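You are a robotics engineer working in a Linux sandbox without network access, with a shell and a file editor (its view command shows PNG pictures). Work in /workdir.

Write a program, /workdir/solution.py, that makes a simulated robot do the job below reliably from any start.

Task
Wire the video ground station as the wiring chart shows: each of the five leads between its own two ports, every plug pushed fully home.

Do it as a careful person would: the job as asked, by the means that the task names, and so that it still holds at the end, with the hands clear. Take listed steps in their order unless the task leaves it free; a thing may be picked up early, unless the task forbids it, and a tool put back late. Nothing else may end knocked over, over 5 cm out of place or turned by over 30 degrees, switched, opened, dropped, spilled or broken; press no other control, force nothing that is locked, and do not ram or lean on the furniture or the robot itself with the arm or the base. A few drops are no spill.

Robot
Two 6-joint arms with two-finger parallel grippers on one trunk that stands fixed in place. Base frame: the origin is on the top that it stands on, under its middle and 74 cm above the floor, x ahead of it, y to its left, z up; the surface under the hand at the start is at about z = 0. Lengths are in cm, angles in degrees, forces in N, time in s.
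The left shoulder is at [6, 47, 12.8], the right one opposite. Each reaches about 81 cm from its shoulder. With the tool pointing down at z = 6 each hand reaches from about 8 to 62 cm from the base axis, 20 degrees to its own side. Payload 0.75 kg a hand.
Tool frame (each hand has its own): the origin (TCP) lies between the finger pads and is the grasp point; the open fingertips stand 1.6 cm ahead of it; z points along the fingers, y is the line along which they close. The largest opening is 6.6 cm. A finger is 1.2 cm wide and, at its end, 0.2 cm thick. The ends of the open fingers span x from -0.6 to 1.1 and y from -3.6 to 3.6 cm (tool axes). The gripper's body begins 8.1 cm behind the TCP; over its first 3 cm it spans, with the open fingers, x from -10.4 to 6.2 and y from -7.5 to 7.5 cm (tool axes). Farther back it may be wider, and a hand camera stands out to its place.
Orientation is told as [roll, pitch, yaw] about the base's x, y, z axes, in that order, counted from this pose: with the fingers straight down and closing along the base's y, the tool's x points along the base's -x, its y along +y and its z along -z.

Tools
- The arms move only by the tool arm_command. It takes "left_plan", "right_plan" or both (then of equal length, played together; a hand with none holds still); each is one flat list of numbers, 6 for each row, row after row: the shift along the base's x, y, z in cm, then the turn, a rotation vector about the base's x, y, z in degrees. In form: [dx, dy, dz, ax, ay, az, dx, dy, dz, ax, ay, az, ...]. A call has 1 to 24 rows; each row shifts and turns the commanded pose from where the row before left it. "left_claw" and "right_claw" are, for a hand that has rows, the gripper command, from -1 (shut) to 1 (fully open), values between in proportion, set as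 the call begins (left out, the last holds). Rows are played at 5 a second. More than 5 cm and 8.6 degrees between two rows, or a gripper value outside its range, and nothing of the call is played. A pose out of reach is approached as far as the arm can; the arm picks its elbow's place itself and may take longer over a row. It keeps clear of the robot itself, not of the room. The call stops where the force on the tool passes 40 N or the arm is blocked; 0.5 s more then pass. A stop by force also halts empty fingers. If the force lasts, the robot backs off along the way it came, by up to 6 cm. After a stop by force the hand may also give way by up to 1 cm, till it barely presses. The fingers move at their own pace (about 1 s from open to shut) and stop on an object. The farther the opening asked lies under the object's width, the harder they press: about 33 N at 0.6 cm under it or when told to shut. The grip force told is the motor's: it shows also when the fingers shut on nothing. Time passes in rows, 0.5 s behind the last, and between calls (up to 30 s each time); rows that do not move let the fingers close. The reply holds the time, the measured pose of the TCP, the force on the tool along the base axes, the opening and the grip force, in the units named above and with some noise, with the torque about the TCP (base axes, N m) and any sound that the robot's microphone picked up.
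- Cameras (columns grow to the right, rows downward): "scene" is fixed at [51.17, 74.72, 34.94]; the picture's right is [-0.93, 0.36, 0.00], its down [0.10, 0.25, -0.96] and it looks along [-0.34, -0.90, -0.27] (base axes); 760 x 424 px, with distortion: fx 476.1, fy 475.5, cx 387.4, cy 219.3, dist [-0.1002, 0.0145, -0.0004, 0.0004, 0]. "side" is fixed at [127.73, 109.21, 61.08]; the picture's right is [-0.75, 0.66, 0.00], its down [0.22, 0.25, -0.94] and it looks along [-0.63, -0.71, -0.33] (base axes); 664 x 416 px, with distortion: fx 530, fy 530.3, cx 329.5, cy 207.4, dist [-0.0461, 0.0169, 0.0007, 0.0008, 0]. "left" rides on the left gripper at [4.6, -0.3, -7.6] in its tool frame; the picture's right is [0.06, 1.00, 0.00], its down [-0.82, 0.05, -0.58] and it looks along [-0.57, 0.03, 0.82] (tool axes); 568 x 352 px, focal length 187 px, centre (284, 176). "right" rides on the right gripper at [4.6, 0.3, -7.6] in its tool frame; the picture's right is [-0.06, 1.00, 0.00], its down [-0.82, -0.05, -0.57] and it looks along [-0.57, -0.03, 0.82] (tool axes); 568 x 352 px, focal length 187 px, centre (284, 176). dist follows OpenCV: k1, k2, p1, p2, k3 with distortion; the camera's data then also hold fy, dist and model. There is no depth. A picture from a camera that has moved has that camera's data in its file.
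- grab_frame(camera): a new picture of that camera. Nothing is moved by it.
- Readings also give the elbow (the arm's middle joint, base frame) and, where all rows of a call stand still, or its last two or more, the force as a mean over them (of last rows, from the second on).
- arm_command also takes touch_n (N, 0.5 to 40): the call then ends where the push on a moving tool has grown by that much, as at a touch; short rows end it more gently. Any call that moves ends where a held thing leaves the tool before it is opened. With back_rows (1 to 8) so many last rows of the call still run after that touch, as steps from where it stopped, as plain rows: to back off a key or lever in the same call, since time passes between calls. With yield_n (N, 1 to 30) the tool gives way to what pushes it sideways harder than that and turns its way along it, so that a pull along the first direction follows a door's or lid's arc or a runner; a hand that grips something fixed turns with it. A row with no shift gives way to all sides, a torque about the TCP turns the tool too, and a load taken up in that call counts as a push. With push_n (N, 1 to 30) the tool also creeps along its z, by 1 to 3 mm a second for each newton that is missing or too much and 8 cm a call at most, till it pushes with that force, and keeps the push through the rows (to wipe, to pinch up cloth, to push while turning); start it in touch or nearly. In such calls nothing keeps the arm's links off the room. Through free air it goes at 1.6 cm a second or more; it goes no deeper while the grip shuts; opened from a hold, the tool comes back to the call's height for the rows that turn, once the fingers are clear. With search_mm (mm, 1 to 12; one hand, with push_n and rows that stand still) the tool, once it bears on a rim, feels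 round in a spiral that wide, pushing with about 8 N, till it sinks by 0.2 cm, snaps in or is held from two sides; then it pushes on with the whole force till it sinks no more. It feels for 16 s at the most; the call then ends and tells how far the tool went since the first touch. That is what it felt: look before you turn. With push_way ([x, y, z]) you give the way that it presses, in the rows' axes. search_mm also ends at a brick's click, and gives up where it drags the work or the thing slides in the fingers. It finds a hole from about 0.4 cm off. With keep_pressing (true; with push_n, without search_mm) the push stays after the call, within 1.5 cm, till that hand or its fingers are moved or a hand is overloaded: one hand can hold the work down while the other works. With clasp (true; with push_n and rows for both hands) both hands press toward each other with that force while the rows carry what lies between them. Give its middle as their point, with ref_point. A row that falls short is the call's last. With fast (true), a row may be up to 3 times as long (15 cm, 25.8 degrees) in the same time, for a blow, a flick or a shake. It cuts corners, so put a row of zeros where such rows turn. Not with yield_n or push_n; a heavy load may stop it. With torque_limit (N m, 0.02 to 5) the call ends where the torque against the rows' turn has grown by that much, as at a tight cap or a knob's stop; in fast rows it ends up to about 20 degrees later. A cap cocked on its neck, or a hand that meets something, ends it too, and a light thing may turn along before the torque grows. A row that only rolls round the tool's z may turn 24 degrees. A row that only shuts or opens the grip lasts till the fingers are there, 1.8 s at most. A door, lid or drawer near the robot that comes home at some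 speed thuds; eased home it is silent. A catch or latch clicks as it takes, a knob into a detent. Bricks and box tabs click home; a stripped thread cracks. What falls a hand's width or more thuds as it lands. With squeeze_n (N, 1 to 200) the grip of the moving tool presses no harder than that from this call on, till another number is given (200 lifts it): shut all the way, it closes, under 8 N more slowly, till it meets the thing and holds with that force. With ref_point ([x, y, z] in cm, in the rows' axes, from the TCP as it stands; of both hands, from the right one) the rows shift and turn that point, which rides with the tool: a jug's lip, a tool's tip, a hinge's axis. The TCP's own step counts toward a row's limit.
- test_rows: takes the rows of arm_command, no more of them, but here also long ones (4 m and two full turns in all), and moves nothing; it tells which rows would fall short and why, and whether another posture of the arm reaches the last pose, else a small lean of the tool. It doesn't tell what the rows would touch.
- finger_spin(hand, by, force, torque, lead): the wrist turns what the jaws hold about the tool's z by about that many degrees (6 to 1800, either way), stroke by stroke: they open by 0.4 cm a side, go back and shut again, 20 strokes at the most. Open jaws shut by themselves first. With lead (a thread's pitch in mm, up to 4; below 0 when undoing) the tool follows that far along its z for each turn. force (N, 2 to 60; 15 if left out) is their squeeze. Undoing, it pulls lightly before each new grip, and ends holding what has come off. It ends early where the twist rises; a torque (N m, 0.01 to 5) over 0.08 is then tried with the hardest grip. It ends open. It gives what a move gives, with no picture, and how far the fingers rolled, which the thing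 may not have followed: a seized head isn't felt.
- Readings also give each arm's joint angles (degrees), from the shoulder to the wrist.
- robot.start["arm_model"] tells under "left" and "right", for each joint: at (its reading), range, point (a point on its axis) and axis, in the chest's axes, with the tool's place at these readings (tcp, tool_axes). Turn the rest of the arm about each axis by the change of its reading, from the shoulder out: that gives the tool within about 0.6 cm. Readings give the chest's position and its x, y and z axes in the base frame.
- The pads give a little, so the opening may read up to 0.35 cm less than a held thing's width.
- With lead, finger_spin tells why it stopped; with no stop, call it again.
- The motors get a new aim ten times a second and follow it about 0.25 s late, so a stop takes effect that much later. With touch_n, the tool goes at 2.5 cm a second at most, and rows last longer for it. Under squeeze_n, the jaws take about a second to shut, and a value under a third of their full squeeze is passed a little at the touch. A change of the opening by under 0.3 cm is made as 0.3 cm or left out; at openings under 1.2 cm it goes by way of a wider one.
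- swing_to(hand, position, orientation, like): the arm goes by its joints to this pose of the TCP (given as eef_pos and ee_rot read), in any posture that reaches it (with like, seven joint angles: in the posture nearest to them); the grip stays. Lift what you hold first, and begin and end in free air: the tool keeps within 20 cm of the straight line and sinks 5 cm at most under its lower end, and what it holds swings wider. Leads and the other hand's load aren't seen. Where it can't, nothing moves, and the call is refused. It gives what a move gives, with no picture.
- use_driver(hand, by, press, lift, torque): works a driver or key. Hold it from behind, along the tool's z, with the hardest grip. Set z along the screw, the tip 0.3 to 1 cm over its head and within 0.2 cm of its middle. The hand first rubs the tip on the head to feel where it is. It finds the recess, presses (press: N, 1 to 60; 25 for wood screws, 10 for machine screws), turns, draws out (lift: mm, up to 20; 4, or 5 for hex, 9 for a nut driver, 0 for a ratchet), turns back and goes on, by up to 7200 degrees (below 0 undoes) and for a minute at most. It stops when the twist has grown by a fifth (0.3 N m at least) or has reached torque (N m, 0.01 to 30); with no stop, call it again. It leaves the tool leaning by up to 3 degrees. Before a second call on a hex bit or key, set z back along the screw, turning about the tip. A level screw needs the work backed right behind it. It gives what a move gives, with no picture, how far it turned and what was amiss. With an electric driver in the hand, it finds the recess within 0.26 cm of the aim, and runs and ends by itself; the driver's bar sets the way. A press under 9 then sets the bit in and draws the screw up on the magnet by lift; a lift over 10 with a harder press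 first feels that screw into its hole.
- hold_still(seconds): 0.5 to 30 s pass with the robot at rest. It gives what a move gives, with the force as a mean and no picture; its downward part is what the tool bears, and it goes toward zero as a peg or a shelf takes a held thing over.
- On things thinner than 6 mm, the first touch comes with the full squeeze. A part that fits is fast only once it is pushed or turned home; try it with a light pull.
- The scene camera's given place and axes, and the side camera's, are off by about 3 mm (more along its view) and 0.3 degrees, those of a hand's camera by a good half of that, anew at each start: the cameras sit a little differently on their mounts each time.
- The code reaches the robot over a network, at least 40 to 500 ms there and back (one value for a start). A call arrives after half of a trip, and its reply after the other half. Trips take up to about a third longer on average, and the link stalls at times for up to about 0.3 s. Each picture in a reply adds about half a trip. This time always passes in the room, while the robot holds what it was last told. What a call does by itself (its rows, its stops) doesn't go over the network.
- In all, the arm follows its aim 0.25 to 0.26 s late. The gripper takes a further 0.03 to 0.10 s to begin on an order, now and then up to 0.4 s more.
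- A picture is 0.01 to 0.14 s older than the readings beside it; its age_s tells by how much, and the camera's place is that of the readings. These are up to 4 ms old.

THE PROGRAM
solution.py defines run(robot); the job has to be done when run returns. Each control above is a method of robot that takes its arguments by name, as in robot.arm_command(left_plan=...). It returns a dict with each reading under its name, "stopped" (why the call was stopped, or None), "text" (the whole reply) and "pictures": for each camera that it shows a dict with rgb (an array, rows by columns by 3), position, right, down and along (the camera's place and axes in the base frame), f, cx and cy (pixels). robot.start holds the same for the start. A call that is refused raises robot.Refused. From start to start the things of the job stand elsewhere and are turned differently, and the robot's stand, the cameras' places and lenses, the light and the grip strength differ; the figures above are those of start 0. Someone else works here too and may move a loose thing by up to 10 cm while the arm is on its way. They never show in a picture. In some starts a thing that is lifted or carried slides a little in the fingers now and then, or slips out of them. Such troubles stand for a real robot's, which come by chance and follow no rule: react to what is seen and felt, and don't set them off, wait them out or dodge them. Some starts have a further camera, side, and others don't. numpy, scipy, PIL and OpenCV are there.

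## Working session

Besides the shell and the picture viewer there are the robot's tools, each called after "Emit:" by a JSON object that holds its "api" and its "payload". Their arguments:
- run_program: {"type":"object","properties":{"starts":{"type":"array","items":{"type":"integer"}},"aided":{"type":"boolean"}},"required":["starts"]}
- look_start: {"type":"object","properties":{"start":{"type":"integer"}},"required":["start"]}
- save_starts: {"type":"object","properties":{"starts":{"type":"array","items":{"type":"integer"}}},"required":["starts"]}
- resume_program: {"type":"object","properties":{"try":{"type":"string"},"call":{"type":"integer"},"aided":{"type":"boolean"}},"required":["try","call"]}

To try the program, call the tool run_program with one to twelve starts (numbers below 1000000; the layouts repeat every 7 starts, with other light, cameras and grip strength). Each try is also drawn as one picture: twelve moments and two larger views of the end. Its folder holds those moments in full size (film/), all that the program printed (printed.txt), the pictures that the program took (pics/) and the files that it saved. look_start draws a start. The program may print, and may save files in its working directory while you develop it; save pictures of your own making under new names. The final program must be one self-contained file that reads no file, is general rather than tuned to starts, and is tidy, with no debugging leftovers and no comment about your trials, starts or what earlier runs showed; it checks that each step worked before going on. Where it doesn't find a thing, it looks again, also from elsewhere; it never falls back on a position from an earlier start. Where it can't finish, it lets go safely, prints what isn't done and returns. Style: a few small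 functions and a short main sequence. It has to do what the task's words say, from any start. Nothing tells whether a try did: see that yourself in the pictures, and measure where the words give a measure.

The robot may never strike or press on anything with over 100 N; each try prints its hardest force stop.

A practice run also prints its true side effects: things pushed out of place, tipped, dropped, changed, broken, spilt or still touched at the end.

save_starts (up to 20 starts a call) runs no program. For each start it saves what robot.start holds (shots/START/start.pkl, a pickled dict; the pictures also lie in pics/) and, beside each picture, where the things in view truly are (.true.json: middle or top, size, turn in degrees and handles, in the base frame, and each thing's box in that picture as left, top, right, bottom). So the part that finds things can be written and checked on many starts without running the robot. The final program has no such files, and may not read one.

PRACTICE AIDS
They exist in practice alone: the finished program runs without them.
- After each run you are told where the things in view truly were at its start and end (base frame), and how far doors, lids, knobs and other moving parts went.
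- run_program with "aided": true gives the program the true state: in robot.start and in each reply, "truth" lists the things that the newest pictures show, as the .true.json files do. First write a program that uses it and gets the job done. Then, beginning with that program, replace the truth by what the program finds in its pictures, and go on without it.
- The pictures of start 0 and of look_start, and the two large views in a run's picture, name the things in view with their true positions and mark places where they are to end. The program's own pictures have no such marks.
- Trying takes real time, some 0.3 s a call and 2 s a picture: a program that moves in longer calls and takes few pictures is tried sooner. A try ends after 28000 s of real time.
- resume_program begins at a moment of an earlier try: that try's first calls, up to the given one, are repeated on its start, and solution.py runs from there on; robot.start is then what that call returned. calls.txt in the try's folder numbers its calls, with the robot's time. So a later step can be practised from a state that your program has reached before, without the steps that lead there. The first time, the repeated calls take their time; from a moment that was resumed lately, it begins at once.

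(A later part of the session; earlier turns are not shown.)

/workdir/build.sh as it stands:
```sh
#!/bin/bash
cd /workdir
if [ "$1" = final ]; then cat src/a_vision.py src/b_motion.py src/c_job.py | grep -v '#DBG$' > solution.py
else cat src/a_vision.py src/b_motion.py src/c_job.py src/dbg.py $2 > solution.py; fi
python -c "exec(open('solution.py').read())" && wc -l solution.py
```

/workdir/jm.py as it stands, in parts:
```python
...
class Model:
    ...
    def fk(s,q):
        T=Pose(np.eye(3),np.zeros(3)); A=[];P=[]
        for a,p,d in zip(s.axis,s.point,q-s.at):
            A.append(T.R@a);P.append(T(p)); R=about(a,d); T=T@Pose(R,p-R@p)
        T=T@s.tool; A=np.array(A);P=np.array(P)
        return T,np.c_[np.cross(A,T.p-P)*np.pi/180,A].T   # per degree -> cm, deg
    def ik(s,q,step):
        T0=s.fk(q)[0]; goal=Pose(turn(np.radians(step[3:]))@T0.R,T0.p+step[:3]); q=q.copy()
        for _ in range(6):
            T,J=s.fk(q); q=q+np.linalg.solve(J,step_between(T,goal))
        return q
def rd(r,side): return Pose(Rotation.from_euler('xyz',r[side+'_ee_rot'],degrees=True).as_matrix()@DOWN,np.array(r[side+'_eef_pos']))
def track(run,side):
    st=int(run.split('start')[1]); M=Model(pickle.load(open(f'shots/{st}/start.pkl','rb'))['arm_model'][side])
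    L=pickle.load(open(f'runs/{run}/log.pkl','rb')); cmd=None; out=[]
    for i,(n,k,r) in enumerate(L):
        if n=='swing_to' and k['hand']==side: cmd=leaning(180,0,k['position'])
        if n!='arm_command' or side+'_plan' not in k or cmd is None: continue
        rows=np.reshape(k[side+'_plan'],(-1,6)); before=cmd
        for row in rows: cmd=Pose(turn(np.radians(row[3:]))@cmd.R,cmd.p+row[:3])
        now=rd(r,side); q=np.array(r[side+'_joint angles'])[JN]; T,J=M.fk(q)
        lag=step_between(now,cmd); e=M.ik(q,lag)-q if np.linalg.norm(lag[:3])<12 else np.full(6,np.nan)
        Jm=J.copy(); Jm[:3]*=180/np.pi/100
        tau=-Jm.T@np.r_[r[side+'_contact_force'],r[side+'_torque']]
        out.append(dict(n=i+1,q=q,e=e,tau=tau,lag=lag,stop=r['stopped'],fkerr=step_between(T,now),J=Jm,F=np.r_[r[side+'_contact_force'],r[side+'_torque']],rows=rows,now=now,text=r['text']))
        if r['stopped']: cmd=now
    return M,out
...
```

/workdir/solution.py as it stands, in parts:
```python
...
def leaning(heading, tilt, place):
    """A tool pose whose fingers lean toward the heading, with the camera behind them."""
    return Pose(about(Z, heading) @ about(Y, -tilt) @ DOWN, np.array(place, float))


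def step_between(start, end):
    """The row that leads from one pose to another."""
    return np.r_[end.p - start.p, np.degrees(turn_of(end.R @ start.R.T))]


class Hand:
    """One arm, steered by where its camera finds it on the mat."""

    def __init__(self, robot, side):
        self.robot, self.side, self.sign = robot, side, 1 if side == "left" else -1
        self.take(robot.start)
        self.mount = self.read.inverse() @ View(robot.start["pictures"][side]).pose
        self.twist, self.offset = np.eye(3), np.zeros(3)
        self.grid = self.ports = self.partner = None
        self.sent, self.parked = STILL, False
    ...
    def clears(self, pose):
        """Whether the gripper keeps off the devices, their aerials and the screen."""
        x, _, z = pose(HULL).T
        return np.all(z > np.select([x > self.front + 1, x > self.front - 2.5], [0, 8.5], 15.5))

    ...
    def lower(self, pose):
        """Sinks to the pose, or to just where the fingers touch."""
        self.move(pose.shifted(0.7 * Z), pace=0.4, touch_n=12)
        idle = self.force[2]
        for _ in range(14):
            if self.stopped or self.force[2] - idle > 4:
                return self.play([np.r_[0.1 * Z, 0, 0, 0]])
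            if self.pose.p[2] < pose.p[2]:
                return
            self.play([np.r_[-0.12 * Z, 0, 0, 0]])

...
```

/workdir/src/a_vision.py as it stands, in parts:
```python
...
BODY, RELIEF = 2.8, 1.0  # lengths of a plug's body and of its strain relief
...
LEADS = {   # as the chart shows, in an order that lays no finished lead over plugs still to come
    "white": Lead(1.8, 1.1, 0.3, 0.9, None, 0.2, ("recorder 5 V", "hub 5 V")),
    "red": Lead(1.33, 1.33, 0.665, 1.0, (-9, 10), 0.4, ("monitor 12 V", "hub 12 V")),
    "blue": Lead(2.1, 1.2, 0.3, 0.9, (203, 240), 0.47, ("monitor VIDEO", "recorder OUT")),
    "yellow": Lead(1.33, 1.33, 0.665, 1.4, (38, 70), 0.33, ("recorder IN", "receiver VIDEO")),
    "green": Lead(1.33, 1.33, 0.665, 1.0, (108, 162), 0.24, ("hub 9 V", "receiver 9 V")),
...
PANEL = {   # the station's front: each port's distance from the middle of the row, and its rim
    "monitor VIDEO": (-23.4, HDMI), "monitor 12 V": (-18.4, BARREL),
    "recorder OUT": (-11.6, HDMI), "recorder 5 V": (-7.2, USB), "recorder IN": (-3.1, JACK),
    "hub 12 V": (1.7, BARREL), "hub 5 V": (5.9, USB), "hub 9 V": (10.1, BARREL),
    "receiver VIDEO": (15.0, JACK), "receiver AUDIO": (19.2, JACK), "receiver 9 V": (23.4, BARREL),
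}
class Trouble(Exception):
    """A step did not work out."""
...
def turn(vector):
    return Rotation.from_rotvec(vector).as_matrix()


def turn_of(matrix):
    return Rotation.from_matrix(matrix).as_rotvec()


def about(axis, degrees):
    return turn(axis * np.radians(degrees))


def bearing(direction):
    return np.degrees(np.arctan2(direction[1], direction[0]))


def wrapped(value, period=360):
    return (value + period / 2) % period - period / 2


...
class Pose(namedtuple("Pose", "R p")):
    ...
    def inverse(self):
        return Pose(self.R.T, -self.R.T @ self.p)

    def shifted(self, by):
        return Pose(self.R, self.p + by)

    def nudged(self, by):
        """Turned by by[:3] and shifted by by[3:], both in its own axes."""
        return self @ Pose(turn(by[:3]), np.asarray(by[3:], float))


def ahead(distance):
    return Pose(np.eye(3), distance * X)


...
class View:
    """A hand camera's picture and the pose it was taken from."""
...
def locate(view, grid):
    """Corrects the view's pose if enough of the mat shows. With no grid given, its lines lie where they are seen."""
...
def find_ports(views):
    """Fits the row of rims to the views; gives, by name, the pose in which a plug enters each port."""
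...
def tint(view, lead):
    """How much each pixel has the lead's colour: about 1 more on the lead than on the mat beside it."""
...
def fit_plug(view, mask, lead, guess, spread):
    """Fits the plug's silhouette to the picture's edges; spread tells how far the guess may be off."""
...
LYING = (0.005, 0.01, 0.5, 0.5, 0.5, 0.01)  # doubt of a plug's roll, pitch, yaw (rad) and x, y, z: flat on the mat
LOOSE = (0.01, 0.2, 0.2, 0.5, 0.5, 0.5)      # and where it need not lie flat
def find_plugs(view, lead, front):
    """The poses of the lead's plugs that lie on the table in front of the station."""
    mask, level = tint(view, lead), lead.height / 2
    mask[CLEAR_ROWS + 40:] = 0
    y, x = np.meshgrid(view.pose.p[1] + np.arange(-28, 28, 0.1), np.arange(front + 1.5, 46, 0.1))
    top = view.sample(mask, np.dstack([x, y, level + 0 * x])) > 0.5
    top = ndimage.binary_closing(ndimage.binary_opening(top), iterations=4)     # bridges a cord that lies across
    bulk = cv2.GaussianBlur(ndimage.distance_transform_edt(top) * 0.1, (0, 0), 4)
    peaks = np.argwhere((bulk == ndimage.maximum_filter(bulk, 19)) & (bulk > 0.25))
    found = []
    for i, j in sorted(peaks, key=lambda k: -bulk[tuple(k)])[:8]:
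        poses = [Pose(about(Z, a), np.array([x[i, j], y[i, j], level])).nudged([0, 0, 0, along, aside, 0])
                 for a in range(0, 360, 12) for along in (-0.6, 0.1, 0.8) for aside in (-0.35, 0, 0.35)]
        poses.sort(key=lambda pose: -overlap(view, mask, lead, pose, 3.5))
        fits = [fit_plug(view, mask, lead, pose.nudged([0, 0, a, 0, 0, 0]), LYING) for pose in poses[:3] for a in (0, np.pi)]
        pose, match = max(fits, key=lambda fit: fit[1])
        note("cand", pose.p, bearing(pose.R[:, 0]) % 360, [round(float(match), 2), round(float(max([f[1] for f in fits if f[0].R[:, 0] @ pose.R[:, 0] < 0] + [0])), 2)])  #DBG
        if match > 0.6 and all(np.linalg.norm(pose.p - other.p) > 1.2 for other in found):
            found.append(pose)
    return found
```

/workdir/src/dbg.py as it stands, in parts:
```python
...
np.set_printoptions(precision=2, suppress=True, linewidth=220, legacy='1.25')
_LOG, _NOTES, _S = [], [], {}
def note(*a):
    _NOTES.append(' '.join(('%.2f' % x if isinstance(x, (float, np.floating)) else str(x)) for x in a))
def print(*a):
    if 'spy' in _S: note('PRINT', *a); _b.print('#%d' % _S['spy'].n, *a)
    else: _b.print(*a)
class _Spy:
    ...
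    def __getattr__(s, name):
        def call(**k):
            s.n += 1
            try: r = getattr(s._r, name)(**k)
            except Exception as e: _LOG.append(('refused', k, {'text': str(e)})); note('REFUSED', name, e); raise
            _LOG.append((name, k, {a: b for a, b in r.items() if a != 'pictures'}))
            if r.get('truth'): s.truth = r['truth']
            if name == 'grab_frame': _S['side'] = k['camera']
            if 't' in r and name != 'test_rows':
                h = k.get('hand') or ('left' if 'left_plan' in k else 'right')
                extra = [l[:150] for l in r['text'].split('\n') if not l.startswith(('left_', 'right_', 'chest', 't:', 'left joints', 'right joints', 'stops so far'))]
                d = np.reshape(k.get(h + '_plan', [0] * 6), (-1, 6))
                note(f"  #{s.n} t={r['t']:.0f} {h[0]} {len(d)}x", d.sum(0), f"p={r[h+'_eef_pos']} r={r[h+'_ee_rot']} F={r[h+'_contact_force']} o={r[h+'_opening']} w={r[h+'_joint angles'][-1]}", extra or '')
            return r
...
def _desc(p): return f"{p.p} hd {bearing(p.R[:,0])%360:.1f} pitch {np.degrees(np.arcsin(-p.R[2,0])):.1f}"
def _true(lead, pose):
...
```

```bash
cd /workdir && ls shots && python - <<'E'
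import json,glob
for s in range(7):
    T={}
    for f in glob.glob(f'shots/{s}/pics/*.true.json'):
        d=json.load(open(f)); d=d if isinstance(d,list) else d.get('things',d)
        for t in d:
            if 'plug' in t['name']: T[(t['name'],tuple(t['centre']))]=t
    print(s,' | '.join(f"{k[0][0]} {k[1][0]:.0f},{k[1][1]:.0f} h{(T[k]['yaw']+90)%360:.0f}" for k in sorted(T,key=lambda k:k[1][1])))
E
grep -h "^test" runs/007_start0/notes.txt | grep -v "other arm" | awk '{$1="";print}' | cut -c1-200 | sort | uniq | grep "fall short" | head -50
```

```text
0
1
10
11
12
13
2
3
4
5
6
7
8
9
0 b 19,-34 h161 | b 21,-28 h161 | r 31,-9 h175 | w 22,-5 h168 | r 32,-1 h164 | w 23,1 h165 | y 20,9 h182 | y 20,16 h182 | g 30,19 h199 | g 28,25 h199
1 b 22,-29 h199 | b 22,-23 h201 | r 20,-18 h180 | r 18,-13 h184 | w 21,-7 h190 | w 20,-1 h190 | y 20,8 h196 | y 19,14 h196 | g 27,17 h190 | g 26,24 h190
2 b 26,-31 h197 | b 22,-26 h189 | r 23,-19 h151 | r 26,-14 h150 | w 22,-4 h191 | w 20,2 h191 | y 19,10 h190 | y 18,16 h190 | g 22,25 h208 | g 19,31 h208
3 b 16,-34 h176 | b 17,-28 h176 | r 20,-17 h204 | r 17,-12 h204 | w 23,-7 h184 | w 23,-1 h184 | y 20,8 h166 | y 22,14 h166 | g 23,19 h204 | g 20,24 h204
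4 b 18,-27 h168 | b 19,-21 h168 | r 27,-18 h204 | r 24,-13 h204 | w 24,-6 h211 | w 21,-0 h211 | y 25,7 h202 | y 23,13 h202 | g 17,25 h171 | g 18,31 h171
5 b 26,-28 h180 | b 26,-22 h180 | r 25,-18 h198 | r 24,-12 h194 | w 17,-3 h153 | w 20,3 h153 | y 24,9 h186 | y 23,16 h186 | g 19,26 h184 | g 18,32 h184
6 b 20,-30 h186 | b 19,-24 h183 | r 17,-19 h177 | r 18,-13 h177 | w 17,-3 h181 | w 18,3 h181 | y 20,10 h156 | y 22,16 h157 | g 22,21 h170 | g 23,27 h170
 left [27.4 25.09 1.94] left hand would fall short: row 1, 2 (row 1: joint 6 at its end (1 is at the shoulder); short by 1.0 cm and 13.0 degrees; another posture of the arm reaches the last pose)
 left [27.58 25.04 2.23] left hand would fall short: row 1, 2 (row 1: joint 6 at its end (1 is at the shoulder); short by 0.3 cm and 10.0 degrees; another posture of the arm reaches the last pose)
 left [32.84 1.25 1.94] left hand would fall short: row 1, 2 (row 1: joint 6 at its end (1 is at the shoulder); short by 14.3 cm and 29.0 degrees; no clear posture reaches the last pose from here; it 
 right [ 20.75 -32.56 1.94] right hand would fall short: row 1, 2 (row 1: joint 6 at its end (1 is at the shoulder); short by 2.7 cm and 19.0 degrees; another posture of the arm reaches the last pose)
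 right [ 20.76 -32.53 1.94] right hand would fall short: row 1, 2 (row 1: joint 6 at its end (1 is at the shoulder); short by 0.3 cm and 24.0 degrees; another posture of the arm reaches the last pose)
 right [ 20.83 -32.61 1.94] right hand would fall short: row 1, 2 (row 1: joint 6 at its end (1 is at the shoulder); short by 1.3 cm and 7.0 degrees; another posture of the arm reaches the last pose)
 right [ 20.84 -32.58 1.94] right hand would fall short: row 1, 2 (row 1: joint 6 at its end (1 is at the shoulder); short by 0.2 cm and 9.0 degrees; another posture of the arm reaches the last pose)
 right [21.1 10.09 1.94] right hand would fall short: row 1, 2 (row 1: the arm is stretched; short by 4.7 cm and 3.0 degrees; no clear posture reaches the last pose from here; it does with the tool tu
```

```bash
cd /workdir && mkdir -p old && cp src/b_motion.py old/b_motion_007.py && cp src/c_job.py old/c_job_007.py && cat > src/b_motion.py <<'E'


# ---------------------------------------------------------------- the hands

DOWN = np.diag([-1.0, 1, -1])
WIDEST = 6.6
FINGERTIPS = np.array([0.5, 0, 1.6])    # in the tool's frame
HULL = [(x, y, z) for y, z, xs in ((7.5, -8.1, (-10.4, 6.2)), (3.5, -3, (-1, 2))) for x in xs for y in (-y, y)]
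STILL = np.zeros(6)
JOINTS = [0, 1, 3, 4, 5, 6]             # those of the readings that move
STIFFNESS = np.array([1.25, 4.5, 4.5, 1.25, 1.25, 0.4])     # theirs, in N m per degree


def leaning(heading, tilt, place):
    """A tool pose whose fingers lean toward the heading, with the camera behind them."""
    return Pose(about(Z, heading) @ about(Y, -tilt) @ DOWN, np.array(place, float))


def heading_of(tool):
    return bearing(tool.R[:, 1]) - 90


def step_between(start, end):
    """The row that leads from one pose to another."""
    return np.r_[end.p - start.p, np.degrees(turn_of(end.R @ start.R.T))]


class Arm:
    """The geometry of an arm whose joints give way like springs."""

    def __init__(self, model):
        self.at, self.points, axes = (np.array(model[key], float)[JOINTS] for key in ("at", "point", "axis"))
        self.axes = axes / np.linalg.norm(axes, axis=1)[:, None]
        self.tcp = np.array(model["tcp"], float)

    def links(self, angles):
        pose = Pose(np.eye(3), np.zeros(3))
        for axis, point, angle in zip(self.axes, self.points, angles - self.at):
            pose = pose @ Pose(about(axis, angle), point - about(axis, angle) @ point)
            yield pose

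    def tool(self, angles):
        return list(self.links(angles))[-1] @ Pose(np.eye(3), self.tcp)

    def turns(self, angles, row, force):
        """How far to turn the joints' aims so that the tool makes that step and presses that much harder."""
        links, tcp = list(self.links(angles)), self.tool(angles).p
        axes = np.array([link.R @ axis for link, axis in zip(links, self.axes)])
        levers = np.cross(axes, [tcp - link(point) for link, point in zip(links, self.points)])
        return np.linalg.solve(np.c_[np.radians(levers), axes].T, row) + levers @ force / 100 / STIFFNESS


class Hand:
    """One arm, steered by where its camera finds it on the mat."""

    def __init__(self, robot, side):
        self.robot, self.side, self.sign = robot, side, 1 if side == "left" else -1
        self.arm = Arm(robot.start["arm_model"][side])
        self.take(robot.start)
        self.mount = self.read.inverse() @ View(robot.start["pictures"][side]).pose
        self.twist, self.offset = np.eye(3), np.zeros(3)
        self.grid = self.ports = self.partner = None
        self.parked = False

    def take(self, reply):
        angles = Rotation.from_euler("xyz", reply[self.side + "_ee_rot"], degrees=True)
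        self.read = Pose(angles.as_matrix() @ DOWN, np.array(reply[self.side + "_eef_pos"], float))
        self.joints = np.array(reply[self.side + "_joint angles"], float)[JOINTS]
        self.opening = reply[self.side + "_opening"]
        self.force = np.array(reply[self.side + "_contact_force"], float)
        self.stopped, self.heard = reply.get("stopped"), str(reply.get("heard"))

    @property
    def pose(self):
        return Pose(self.twist @ self.read.R, self.read.p + self.offset)

    @property
    def front(self):
        return max(port.p[0] for port in self.ports.values())

    def look(self):
        view = View(self.robot.grab_frame(camera=self.side)["pictures"][self.side])
        self.read = view.pose @ self.mount.inverse()
        view.pose = self.pose @ self.mount
        self.grid = locate(view, self.grid)
        true = view.pose @ self.mount.inverse()
        self.twist, self.offset = true.R @ self.read.R.T, true.p - self.read.p
        note("look", self.robot.n, view.supports[:2], "tcp", true.p, "twist", np.degrees(turn_of(self.twist)), "off", self.offset)  #DBG
        return view

    def play(self, rows, **options):
        if self.parked:
            self.partner.park()
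            self.parked = False
        for first in range(0, len(rows), 24):
            plan = {self.side + "_plan": [float(n) for n in np.ravel(rows[first:first + 24])]}
            self.take(self.robot.arm_command(**plan, **options))
            if self.stopped:
                return

    def follow(self, path, pace=2.5, rest=0, **options):
        """Plays the steps from each pose of the path to the next."""
        rows = []
        for start, end in zip(path, path[1:]):
            step = step_between(start, end)
            count = int(max(np.linalg.norm(step[:3]) / pace, np.linalg.norm(step[3:]) / 8)) + 1
            rows += [step / count] * count
        self.play(rows + [STILL] * rest, **options)

    def move(self, *path, **options):
        self.follow((self.pose, *path), **options)

    def over(self, pose, height):
        """A path to the pose that keeps at that height on the way and turns as the wrist's range allows."""
        first, last = (end.shifted(max(height - end.p[2], 0) * Z) for end in (self.pose, pose))
        wrist = [wrapped(self.sign * heading_of(end) - 300) + 300 for end in (first, last)]
        if abs(wrist[1] - wrist[0]) > 90:
            return first, leaning(self.sign * np.mean(wrist), 0, (first.p + last.p) / 2 + 3 * Z), last, pose
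        return (pose,) if np.linalg.norm((last.p - first.p)[:2]) < 1 else (first, last, pose)

    def look_from(self, pose):
        self.move(*self.over(pose, 8), rest=1)
        return self.look()

    def reaches(self, pose):
        """Whether the hand gets there from above, with some reach to spare."""
        self.partner.park()
        path = (self.pose, *self.over(pose, 8), pose.shifted(-1.5 * self.sign * Y))
        rows = [step_between(start, end) for start, end in zip(path, path[1:])]
        reply = self.robot.test_rows(**{self.side + "_plan": [float(n) for n in np.ravel(rows)]})
        note("test", self.side, pose.p, heading_of(pose) % 360, reply["text"][:200].replace("\n", " | "))  #DBG
        return "fall short" not in reply["text"]

    def clears(self, pose):
        """Whether the gripper keeps off the devices, their aerials and the screen."""
        x, _, z = pose(HULL).T
        return np.all(z > np.select([x > self.front + 1, x > self.front - 2.5], [0, 8.5], 15.5))

    def grip(self, opening):
        self.play([STILL] * 2, **{self.side + "_claw": 2 * min(opening, WIDEST) / WIDEST - 1})

    def lower(self, pose):
        """Sinks to the pose, or to just where the fingers touch."""
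        self.move(pose.shifted(0.8 * Z), pace=0.4, touch_n=12)
        idle = self.force[2]
        for _ in range(14):
            if self.stopped or self.force[2] - idle > 4:
                return self.play([np.r_[0.1 * Z, 0, 0, 0]])
            short = pose.p - self.pose.p
            if short[2] > 0:
                return
            self.play([np.r_[short[:2] * 0.5 * (short[2] < -0.5), -0.13, 0, 0, 0]])

    def swing_clear(self):
        self.take(self.robot.swing_to(hand=self.side, position=[28, 36 * self.sign, 22], orientation=[0, 0, 180]))
        self.parked = True

    def park(self):
        if not self.parked:
            self.move(*self.over(leaning(180, 0, [28, 36 * self.sign, 22]), 12), pace=4)
            self.parked = True
E
cat > src/c_job.py <<'E'


# ---------------------------------------------------------------- finding things

Seat = namedtuple("Seat", "plug home")      # a plug that is seen in a port, and whether it is fully in


def survey(hand):
    """Finds the ports as this hand's camera sees them, from farther back if need be."""
    for back in (0, 3, 6):
        try:
            hand.grid = None
            hand.look_from(leaning(180, 0, [26 + back, 14 * hand.sign, 13 + back / 2]))
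            spots = [(20, 24, 9), (18, 18, 7), (20, 12, 9), (18, 6, 7), (20, 0, 9)]
            hand.ports = find_ports([hand.look_from(leaning(180, 25, [x + back, y * hand.sign, z])) for x, y, z in spots])
            note("port", hand.ports["hub 5 V"].p - np.r_[hand.grid, 0])  #DBG
            return
        except Trouble as trouble:
            print(f"{hand.side} hand: {trouble}")
    raise Trouble("the station is not found")


def agree(hands):
    """Shifts the hands' frames to their mean, so that a place means the same to both."""
    middles = [hand.ports["hub 12 V"].p * [1, 1, 0] for hand in hands]
    for hand, middle in zip(hands, middles):
        shift = np.mean(middles, axis=0) - middle
        hand.grid, hand.offset = hand.grid + shift[:2], hand.offset + shift
        hand.ports = {name: port.shifted(shift) for name, port in hand.ports.items()}


def hand_for(hands, y):
    """The hand on that side; in the middle, the one that is at work."""
    return max(hands, key=lambda hand: hand.sign * y - 6 * hand.parked)


def search(hands, lead, around, count):
    """Looks over the table, from around that y outward, till so many loose plugs of the lead are seen."""
    spots = [(x, y) for x in (9, 17, 24) for y in (-38, -26, -14, 0, 14, 26, 38) if x < 24 or y]
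    found = []
    for done, (x, y) in enumerate(sorted(spots, key=lambda spot: spot[0] + abs(spot[1] - around))):
        hand = hand_for(hands, y)
        if hand.opening < 4:
            hand.grip(WIDEST)
        view = hand.look_from(leaning(180, 15, [hand.front + x, y, 12]))
        for plug in find_plugs(view, lead, hand.front):
            if all(np.linalg.norm(plug.p - other.p) > 2.5 for other in found):
                found.append(plug)
        if len(found) >= (count if done < 4 else 1):
            break
    return found[:count]


def close_look(hand, lead, near):
    """The pose of the plug that lies about there, seen from close above."""
    heading = 180 + np.clip(wrapped(bearing(near.R[:, 0]) - 180), -15, 15)
    view = hand.look_from(leaning(heading, 20, [max(near.p[0], hand.front + 4), near.p[1], 7]))
    plugs = [plug for plug in find_plugs(view, lead, hand.front) if np.linalg.norm(plug.p - near.p) < 3.5]
    if not plugs:
        raise Trouble("the plug is not where it was seen")
    return refit(view, lead, min(plugs, key=lambda plug: np.linalg.norm(plug.p - near.p)))


def refit(view, lead, guess):
    """The plug's pose in a near view: flat on the mat, unless it is clearly propped up."""
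    mask = tint(view, lead)
    loose, match = fit_plug(view, mask, lead, guess, LOOSE)
    note("refit", match, _desc(loose), _true(lead, loose))  #DBG
    if match < 0.4:
        raise Trouble("the plug is not where it was seen")
    if abs(loose.R[2, 0]) > 0.08 or loose.p[2] - lead.height / 2 > 0.033 * np.linalg.norm(loose.p - view.pose.p):
        return loose
    flat = Pose(about(Z, bearing(loose.R[:, 0])), np.r_[loose.p[:2], lead.height / 2])
    return fit_plug(view, mask, lead, flat, LYING)[0]


def at_port(hands, lead, name):
    """How the lead's plug sits in that port, or None if none shows there from two places."""
    hand = hand_for(hands, 2 * hands[0].ports[name].p[1])
    home = hand.ports[name] @ ahead(-BODY / 2)
    for above in ([1.5, 0, 4.5], [3, hand.sign, 6]):
        view = hand.look_from(leaning(180, 25, home.p + above))
        mask = tint(view, lead)
        fits = [fit_plug(view, mask, lead, home @ ahead(-out), (0.01, 0.03, 0.03, 0.5, 0.1, 0.04)) for out in (0, 0.6)]
        plug, match = max(fits, key=lambda fit: fit[1])
        note("at_port", name, match, (home.inverse() @ plug).p, _desc(plug), _true(lead, plug))  #DBG
        if match > 0.35:
            return Seat(plug, (home.inverse() @ plug).p[0] > -0.2)
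    return None


# ---------------------------------------------------------------- handling a plug

Grip = namedtuple("Grip", "plug fitted")    # in the tool's frame: the plug as taken, and its outline's free fit
Hold = namedtuple("Hold", "swerve tilt")    # the hand's turn from the plug's heading, and its lean
HOLDS = [Hold(swerve, 30) for swerve in (0, 15, -15, 30, -30)]      # these serve for plugging in
MAKESHIFTS = [Hold(swerve, 5) for swerve in (0, 30, -30)]           # these only for laying a plug elsewhere


def straddling(lead, plug, hold):
    """The tool pose with the fingertips beside the plug, down to its underside."""
    tips = plug([0.1, 0, 0]) + (0.6 * np.sin(np.radians(hold.tilt)) - lead.height / 2) * Z
    return leaning(bearing(plug.R[:, 0]) + hold.swerve, hold.tilt, tips) @ Pose(np.eye(3), -FINGERTIPS)


def choose_hold(hands, lead, plug, name):
    """The hand and hold to take the plug with, and whether they also bring it into the port."""
    y = hands[0].ports[name].p[1]
    near, far = sorted(hands, key=lambda hand: -hand.sign * (4 * y + plug.p[1]))
    holds = HOLDS if plug.R[0, 0] < 0.2 else []
    choices = [(hand, hold, hand.sign * y > -4.5 and hold in HOLDS)
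               for hand in (near, far) for hold in holds + MAKESHIFTS]
    for hand, hold, direct in sorted(choices, key=lambda choice: not choice[2]):
        pose = straddling(lead, plug, hold)
        if hand.clears(pose) and hand.reaches(pose):
            return hand, hold, direct
    raise Trouble("the plug lies out of reach")


def pick(hand, lead, plug, hold):
    """Takes the plug and measures how it sits in the fingers."""
    hand.grip(lead.width + 1.1 + 0.03 * abs(hold.swerve))
    plug = refit(hand.look_from(straddling(lead, plug, hold).shifted(3.5 * Z)), lead, plug)
    plug = refit(hand.look_from(straddling(lead, plug, hold).shifted(1.7 * Z)), lead, plug)
    goal = straddling(lead, plug, hold)
    hand.lower(goal.shifted(-0.3 * Z))
    if hand.pose.p[2] > goal.p[2] + 0.3:    # a finger stands on something that lies beside the plug
        hand.grip(lead.width + 0.3)
        hand.lower(goal.shifted(-0.3 * Z))
    note("bottom", step_between(goal, hand.pose))  #DBG
    hand.grip(0)
    if not -0.3 < hand.opening - lead.width < 0.1:
        raise Trouble("the fingers did not close on the plug alone")
    view = hand.look()
    aside = (plug.inverse() @ hand.pose)(FINGERTIPS)[1]
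    aligned = about(Z, heading_of(hand.pose) - bearing(plug.R[:, 0])) @ plug.R
    plug = refit(view, lead, Pose(aligned, plug(aside * Y)))
    note("held", _desc(plug), _true(lead, plug))  #DBG
    fitted = fit_plug(view, tint(view, lead), lead, plug, LOOSE)[0]
    return Grip(hand.pose.inverse() @ plug, hand.pose.inverse() @ fitted)


def holds_plug(hand, lead):
    return hand.opening > lead.width - 0.5


def find_tip(hand, lead, grip):
    """The pose of the plug's tip in the tool's frame: as it was taken, unless it is seen to have slid."""
    view = hand.look()
    if not holds_plug(hand, lead):
        raise Trouble("the plug slipped out")
    mask, length = tint(view, lead), ahead(BODY / 2 + lead.pin)
    slides = ((0, 0), (0.2, 0), (-0.2, 0), (0, 0.4), (0, -0.4))
    fits = [fit_plug(view, mask, lead, (hand.pose @ grip.fitted).nudged([0, a, 0, x, 0, 0]), LOOSE) for a, x in slides]
    fitted, match = max(fits, key=lambda fit: fit[1] + 0.05 * (fit is fits[0]))
    taken = grip.plug @ length
    tip = hand.pose.inverse() @ fitted @ grip.fitted.inverse() @ taken
    slid = taken.inverse() @ tip
    note("find_tip", np.array([f[1] for f in fits]), slid.p, np.degrees(turn_of(slid.R)), _desc(hand.pose @ grip.plug), _true(lead, hand.pose @ grip.plug))  #DBG
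    if match < 0.35 or np.linalg.norm(turn_of(slid.R)) > 0.35:
        raise Trouble("the plug has shifted in the fingers")
    return tip if np.linalg.norm(slid.p) > 0.13 or np.linalg.norm(turn_of(slid.R)) > 0.05 else taken


def line_up(hand, tip, port):
    """Brings the tip before the port, always by the same slanting stroke, so that the joints' friction repeats."""
    goal = port @ ahead(-0.5) @ tip.inverse()
    if not hand.clears(goal.shifted(-1.5 * X)):
        raise Trouble("the plug has shifted in the fingers")
    for _ in range(6):
        miss = hand.pose(tip.p) - goal(tip.p)
        note("miss", miss, step_between(goal, hand.pose)[3:])  #DBG
        if np.abs(miss) @ [0.2, 1, 1] < 0.12:
            return
        end = goal.shifted(0.3 * miss.clip(-0.2, 0.2))
        hand.move(end.shifted([1.3, -hand.sign, -0.9]), end, pace=0.5, rest=1)


def lean_on(hand, tip, port, way):
    """Pushes (way 1) or pulls (-1) the plug straight, harder as long as it sticks, till it snaps in or is out."""
    start, joints = hand.pose, hand.joints
    aim, force, before = joints, 0, -way * np.inf
    for _ in range(30):
        at = port.inverse() @ hand.pose @ tip
        note("lean", at.p, np.degrees(turn_of(at.R)), hand.force, force)  #DBG
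        gained, before = way * (at.p[0] - before), at.p[0]
        harder = 2 if gained < 0.1 and at.p[0] > -0.2 else 0
        force += harder
        if force > (26 if at.p[0] > 0.2 else 14) or way < 0 and at.p[0] < -0.4:
            break
        aside = at.p[1:] * (force <= 6 and at.p[0] < 0.1)
        shift = np.r_[way * (gained if force else 0.25), -0.7 * aside]
        goal = port @ Pose(turn(0.3 * turn_of(at.R)), at.p + shift) @ tip.inverse()
        last, aim = aim, aim + hand.arm.turns(hand.joints, step_between(hand.pose, goal), way * harder * port.R[:, 0])
        hand.follow([hand.arm.tool(last), hand.arm.tool(aim)], rest=1)
        if hand.stopped or "snap" in hand.heard:
            break
    snapped = "snap" in hand.heard
    note("leaned", (port.inverse() @ hand.pose @ tip).p, hand.force, force, snapped, hand.stopped)  #DBG
    if not hand.stopped:
        eased = joints + hand.arm.turns(joints, step_between(start, hand.pose), np.zeros(3))
        hand.follow([hand.arm.tool(aim), hand.arm.tool(eased)], pace=1.2, rest=1)
    return snapped


def insert(hand, lead, grip, port):
    """Carries the held plug to the port, unless it hangs there already, and pushes it in."""
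    if np.linalg.norm(hand.pose(grip.plug(BODY / 2 * X)) - port.p) > 1.2:
        hand.move(*hand.over(port @ ahead(-3 - lead.pin - BODY / 2) @ grip.plug.inverse(), 7.5), pace=1.5, rest=1)
        if hand.stopped:
            raise Trouble("the plug did not get to the port")
    for higher in (0, 0, 0.15, -0.15):
        aim = port.shifted(higher * Z)
        for _ in range(2):
            tip = find_tip(hand, lead, grip)
            if (port.inverse() @ hand.pose @ tip).p[0] < 0.1:
                line_up(hand, tip, aim)
        if lean_on(hand, tip, aim, 1):
            return
        tip = find_tip(hand, lead, grip)
        note("depth", (port.inverse() @ hand.pose @ tip).p)  #DBG
        if (port.inverse() @ hand.pose @ tip).p[0] > 0.7:   # deep enough to stay there, for a look and a new hold
            return
        lean_on(hand, tip, aim, -1)
    raise Trouble("the plug does not go in")


def set_down(hand, lead, grip, y):
    """Lays the held plug on the mat, pointing at the station."""
    pose = Pose(about(Z, 180), np.array([hand.front + 9, y, lead.height / 2])) @ grip.plug.inverse()
    hand.move(hand.pose.shifted([1.5, 0, 0.5]))
    hand.move(*hand.over(pose.shifted(2.5 * Z), 7), pace=1.5)
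    hand.lower(pose)


def connect(hands, lead, plug, name):
    """Takes the plug and pushes it into that port, or else lays it down where it is easier to take."""
    hand, hold, direct = choose_hold(hands, lead, plug, name)
    if plug.p[2] < 2:
        plug = close_look(hand, lead, plug)
        hand, hold, direct = choose_hold(hands, lead, plug, name)
    port, grip = hand.ports[name], None
    note("HOLD", hand.side, hold, direct)  #DBG
    try:
        grip = pick(hand, lead, plug, hold)
        if not direct:
            raise Trouble("the plug needs another hold")
        insert(hand, lead, grip, port)
    except Trouble:
        if grip and holds_plug(hand, lead):
            set_down(hand, lead, grip, hand.sign * np.clip(hand.sign * port.p[1], -2, 25))
        raise
    finally:
        hand.grip(lead.width + 1.1)
        hand.move(hand.pose.shifted([0.5, 0, 4]), pace=1)


# ---------------------------------------------------------------- the job

def pair_up(plugs, ys):
    """The loose plug and the free port to do next: left to left, right to right, and away from the other plug."""
    if len(plugs) == 1:
        return plugs[0], min(ys, key=lambda name: abs(ys[name] - plugs[0].p[1]))
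    plugs, names = sorted(plugs, key=lambda plug: plug.p[1]), sorted(ys, key=ys.get)
    first = max((0, 1), key=lambda k: abs(ys[names[k]] - plugs[1 - k].p[1]))
    return plugs[first], names[first]


def wire(hands, colour, seats):
    """Plugs the lead into both of its ports; seats holds what was last seen at each port."""
    lead = LEADS[colour]
    around = 1.3 * np.mean([hands[0].ports[name].p[1] for name in lead.ports])
    for _ in range(7):
        short = [name for name in lead.ports if seats[name] and not seats[name].home]
        free = {name: hands[0].ports[name].p[1] for name in lead.ports if not seats[name]}
        if short:
            plug, name = seats[short[0]].plug, short[0]
        elif free and (plugs := search(hands, lead, around, len(free))):
            plug, name = pair_up(plugs, free)
            around = np.mean([plug.p[1] for plug in plugs])
        else:
            return
        note("JOB", colour, name, _desc(plug), _true(lead, plug))  #DBG
        try:
            connect(hands, lead, plug, name)
        except Trouble as trouble:
            print(f"{colour} lead, {name}: {trouble}")
        seats[name] = at_port(hands, lead, name)


def undone(seats):
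    return [name for name, seat in seats.items() if not (seat and seat.home)]


def run(robot):
    hands = left, right = Hand(robot, "left"), Hand(robot, "right")
    left.partner, right.partner = right, left
    leads = {name: lead for name in reversed(PANEL) for lead in LEADS.values() if name in lead.ports}
    seats = dict.fromkeys(leads)
    try:
        for hand in hands:
            hand.swing_clear()
        for hand in hands:
            survey(hand)
        agree(hands)
        for _ in range(2):
            for colour in LEADS:
                wire(hands, colour, seats)
            seats = {name: at_port(hands, lead, name) for name, lead in leads.items()}
            if not undone(seats):
                break
    except (Trouble, robot.Refused) as trouble:
        print(trouble)
    for hand in hands:
        hand.park()
    print("Not pushed home: " + ", ".join(undone(seats)) if undone(seats) else "All five leads are wired.")
E
python - <<'E'
s=open('/workdir/src/dbg.py').read()
s=s.replace("            s.n += 1\n","            s.n += 1\n            if s.n > _CAP: raise RuntimeError('call cap')\n").replace("_LOG, _NOTES, _S = [], [], {}","_LOG, _NOTES, _S, _CAP = [], [], {}, 900")
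open('/workdir/src/dbg.py','w').write(s)
E
sed -i 's/if match > 0.6 and all/if match > 0.55 and all/' src/a_vision.py; ./build.sh; python --version
python - <<'E'
import os; os.chdir('/workdir')
exec(open('jm.py').read().split("if __name__")[0])
st=pickle.load(open('shots/1/start.pkl','rb')); A=Arm(st['arm_model']['right']); M=Model(st['arm_model']['right'])
q=np.array([71.4,39.3,71.0,23.3,80.7,-117.8])
print(A.tool(q).p, M.fk(q)[0].p)
print(A.turns(q,np.zeros(6),-20*X)); print(A.turns(q,np.r_[-1,0,0,0,0,0],np.zeros(3)), M.ik(q,np.r_[-1,0,0,0,0,0])-q)
print(step_between(A.tool(q),A.tool(q+A.turns(q,np.zeros(6),-20*X))))
print(A.turns(q,np.r_[-1.3,-1,0.9,0,0,0],np.zeros(3)))
E
```

```text
912 solution.py
Python 3.13.15
[14.08  1.45 -9.06] [14.08  1.45  3.74]
[7.75 0.13 0.4  2.61 1.19 0.  ]
[ 1.05 -0.65  1.19  0.25 -0.89  0.7 ] [ 1.06 -0.63  1.15  0.25 -0.87  0.71]
[-7.53  0.32  0.16 -0.9   2.94  7.3 ]
[ 1.01 -3.45  4.51  0.28 -1.35  0.46]
```

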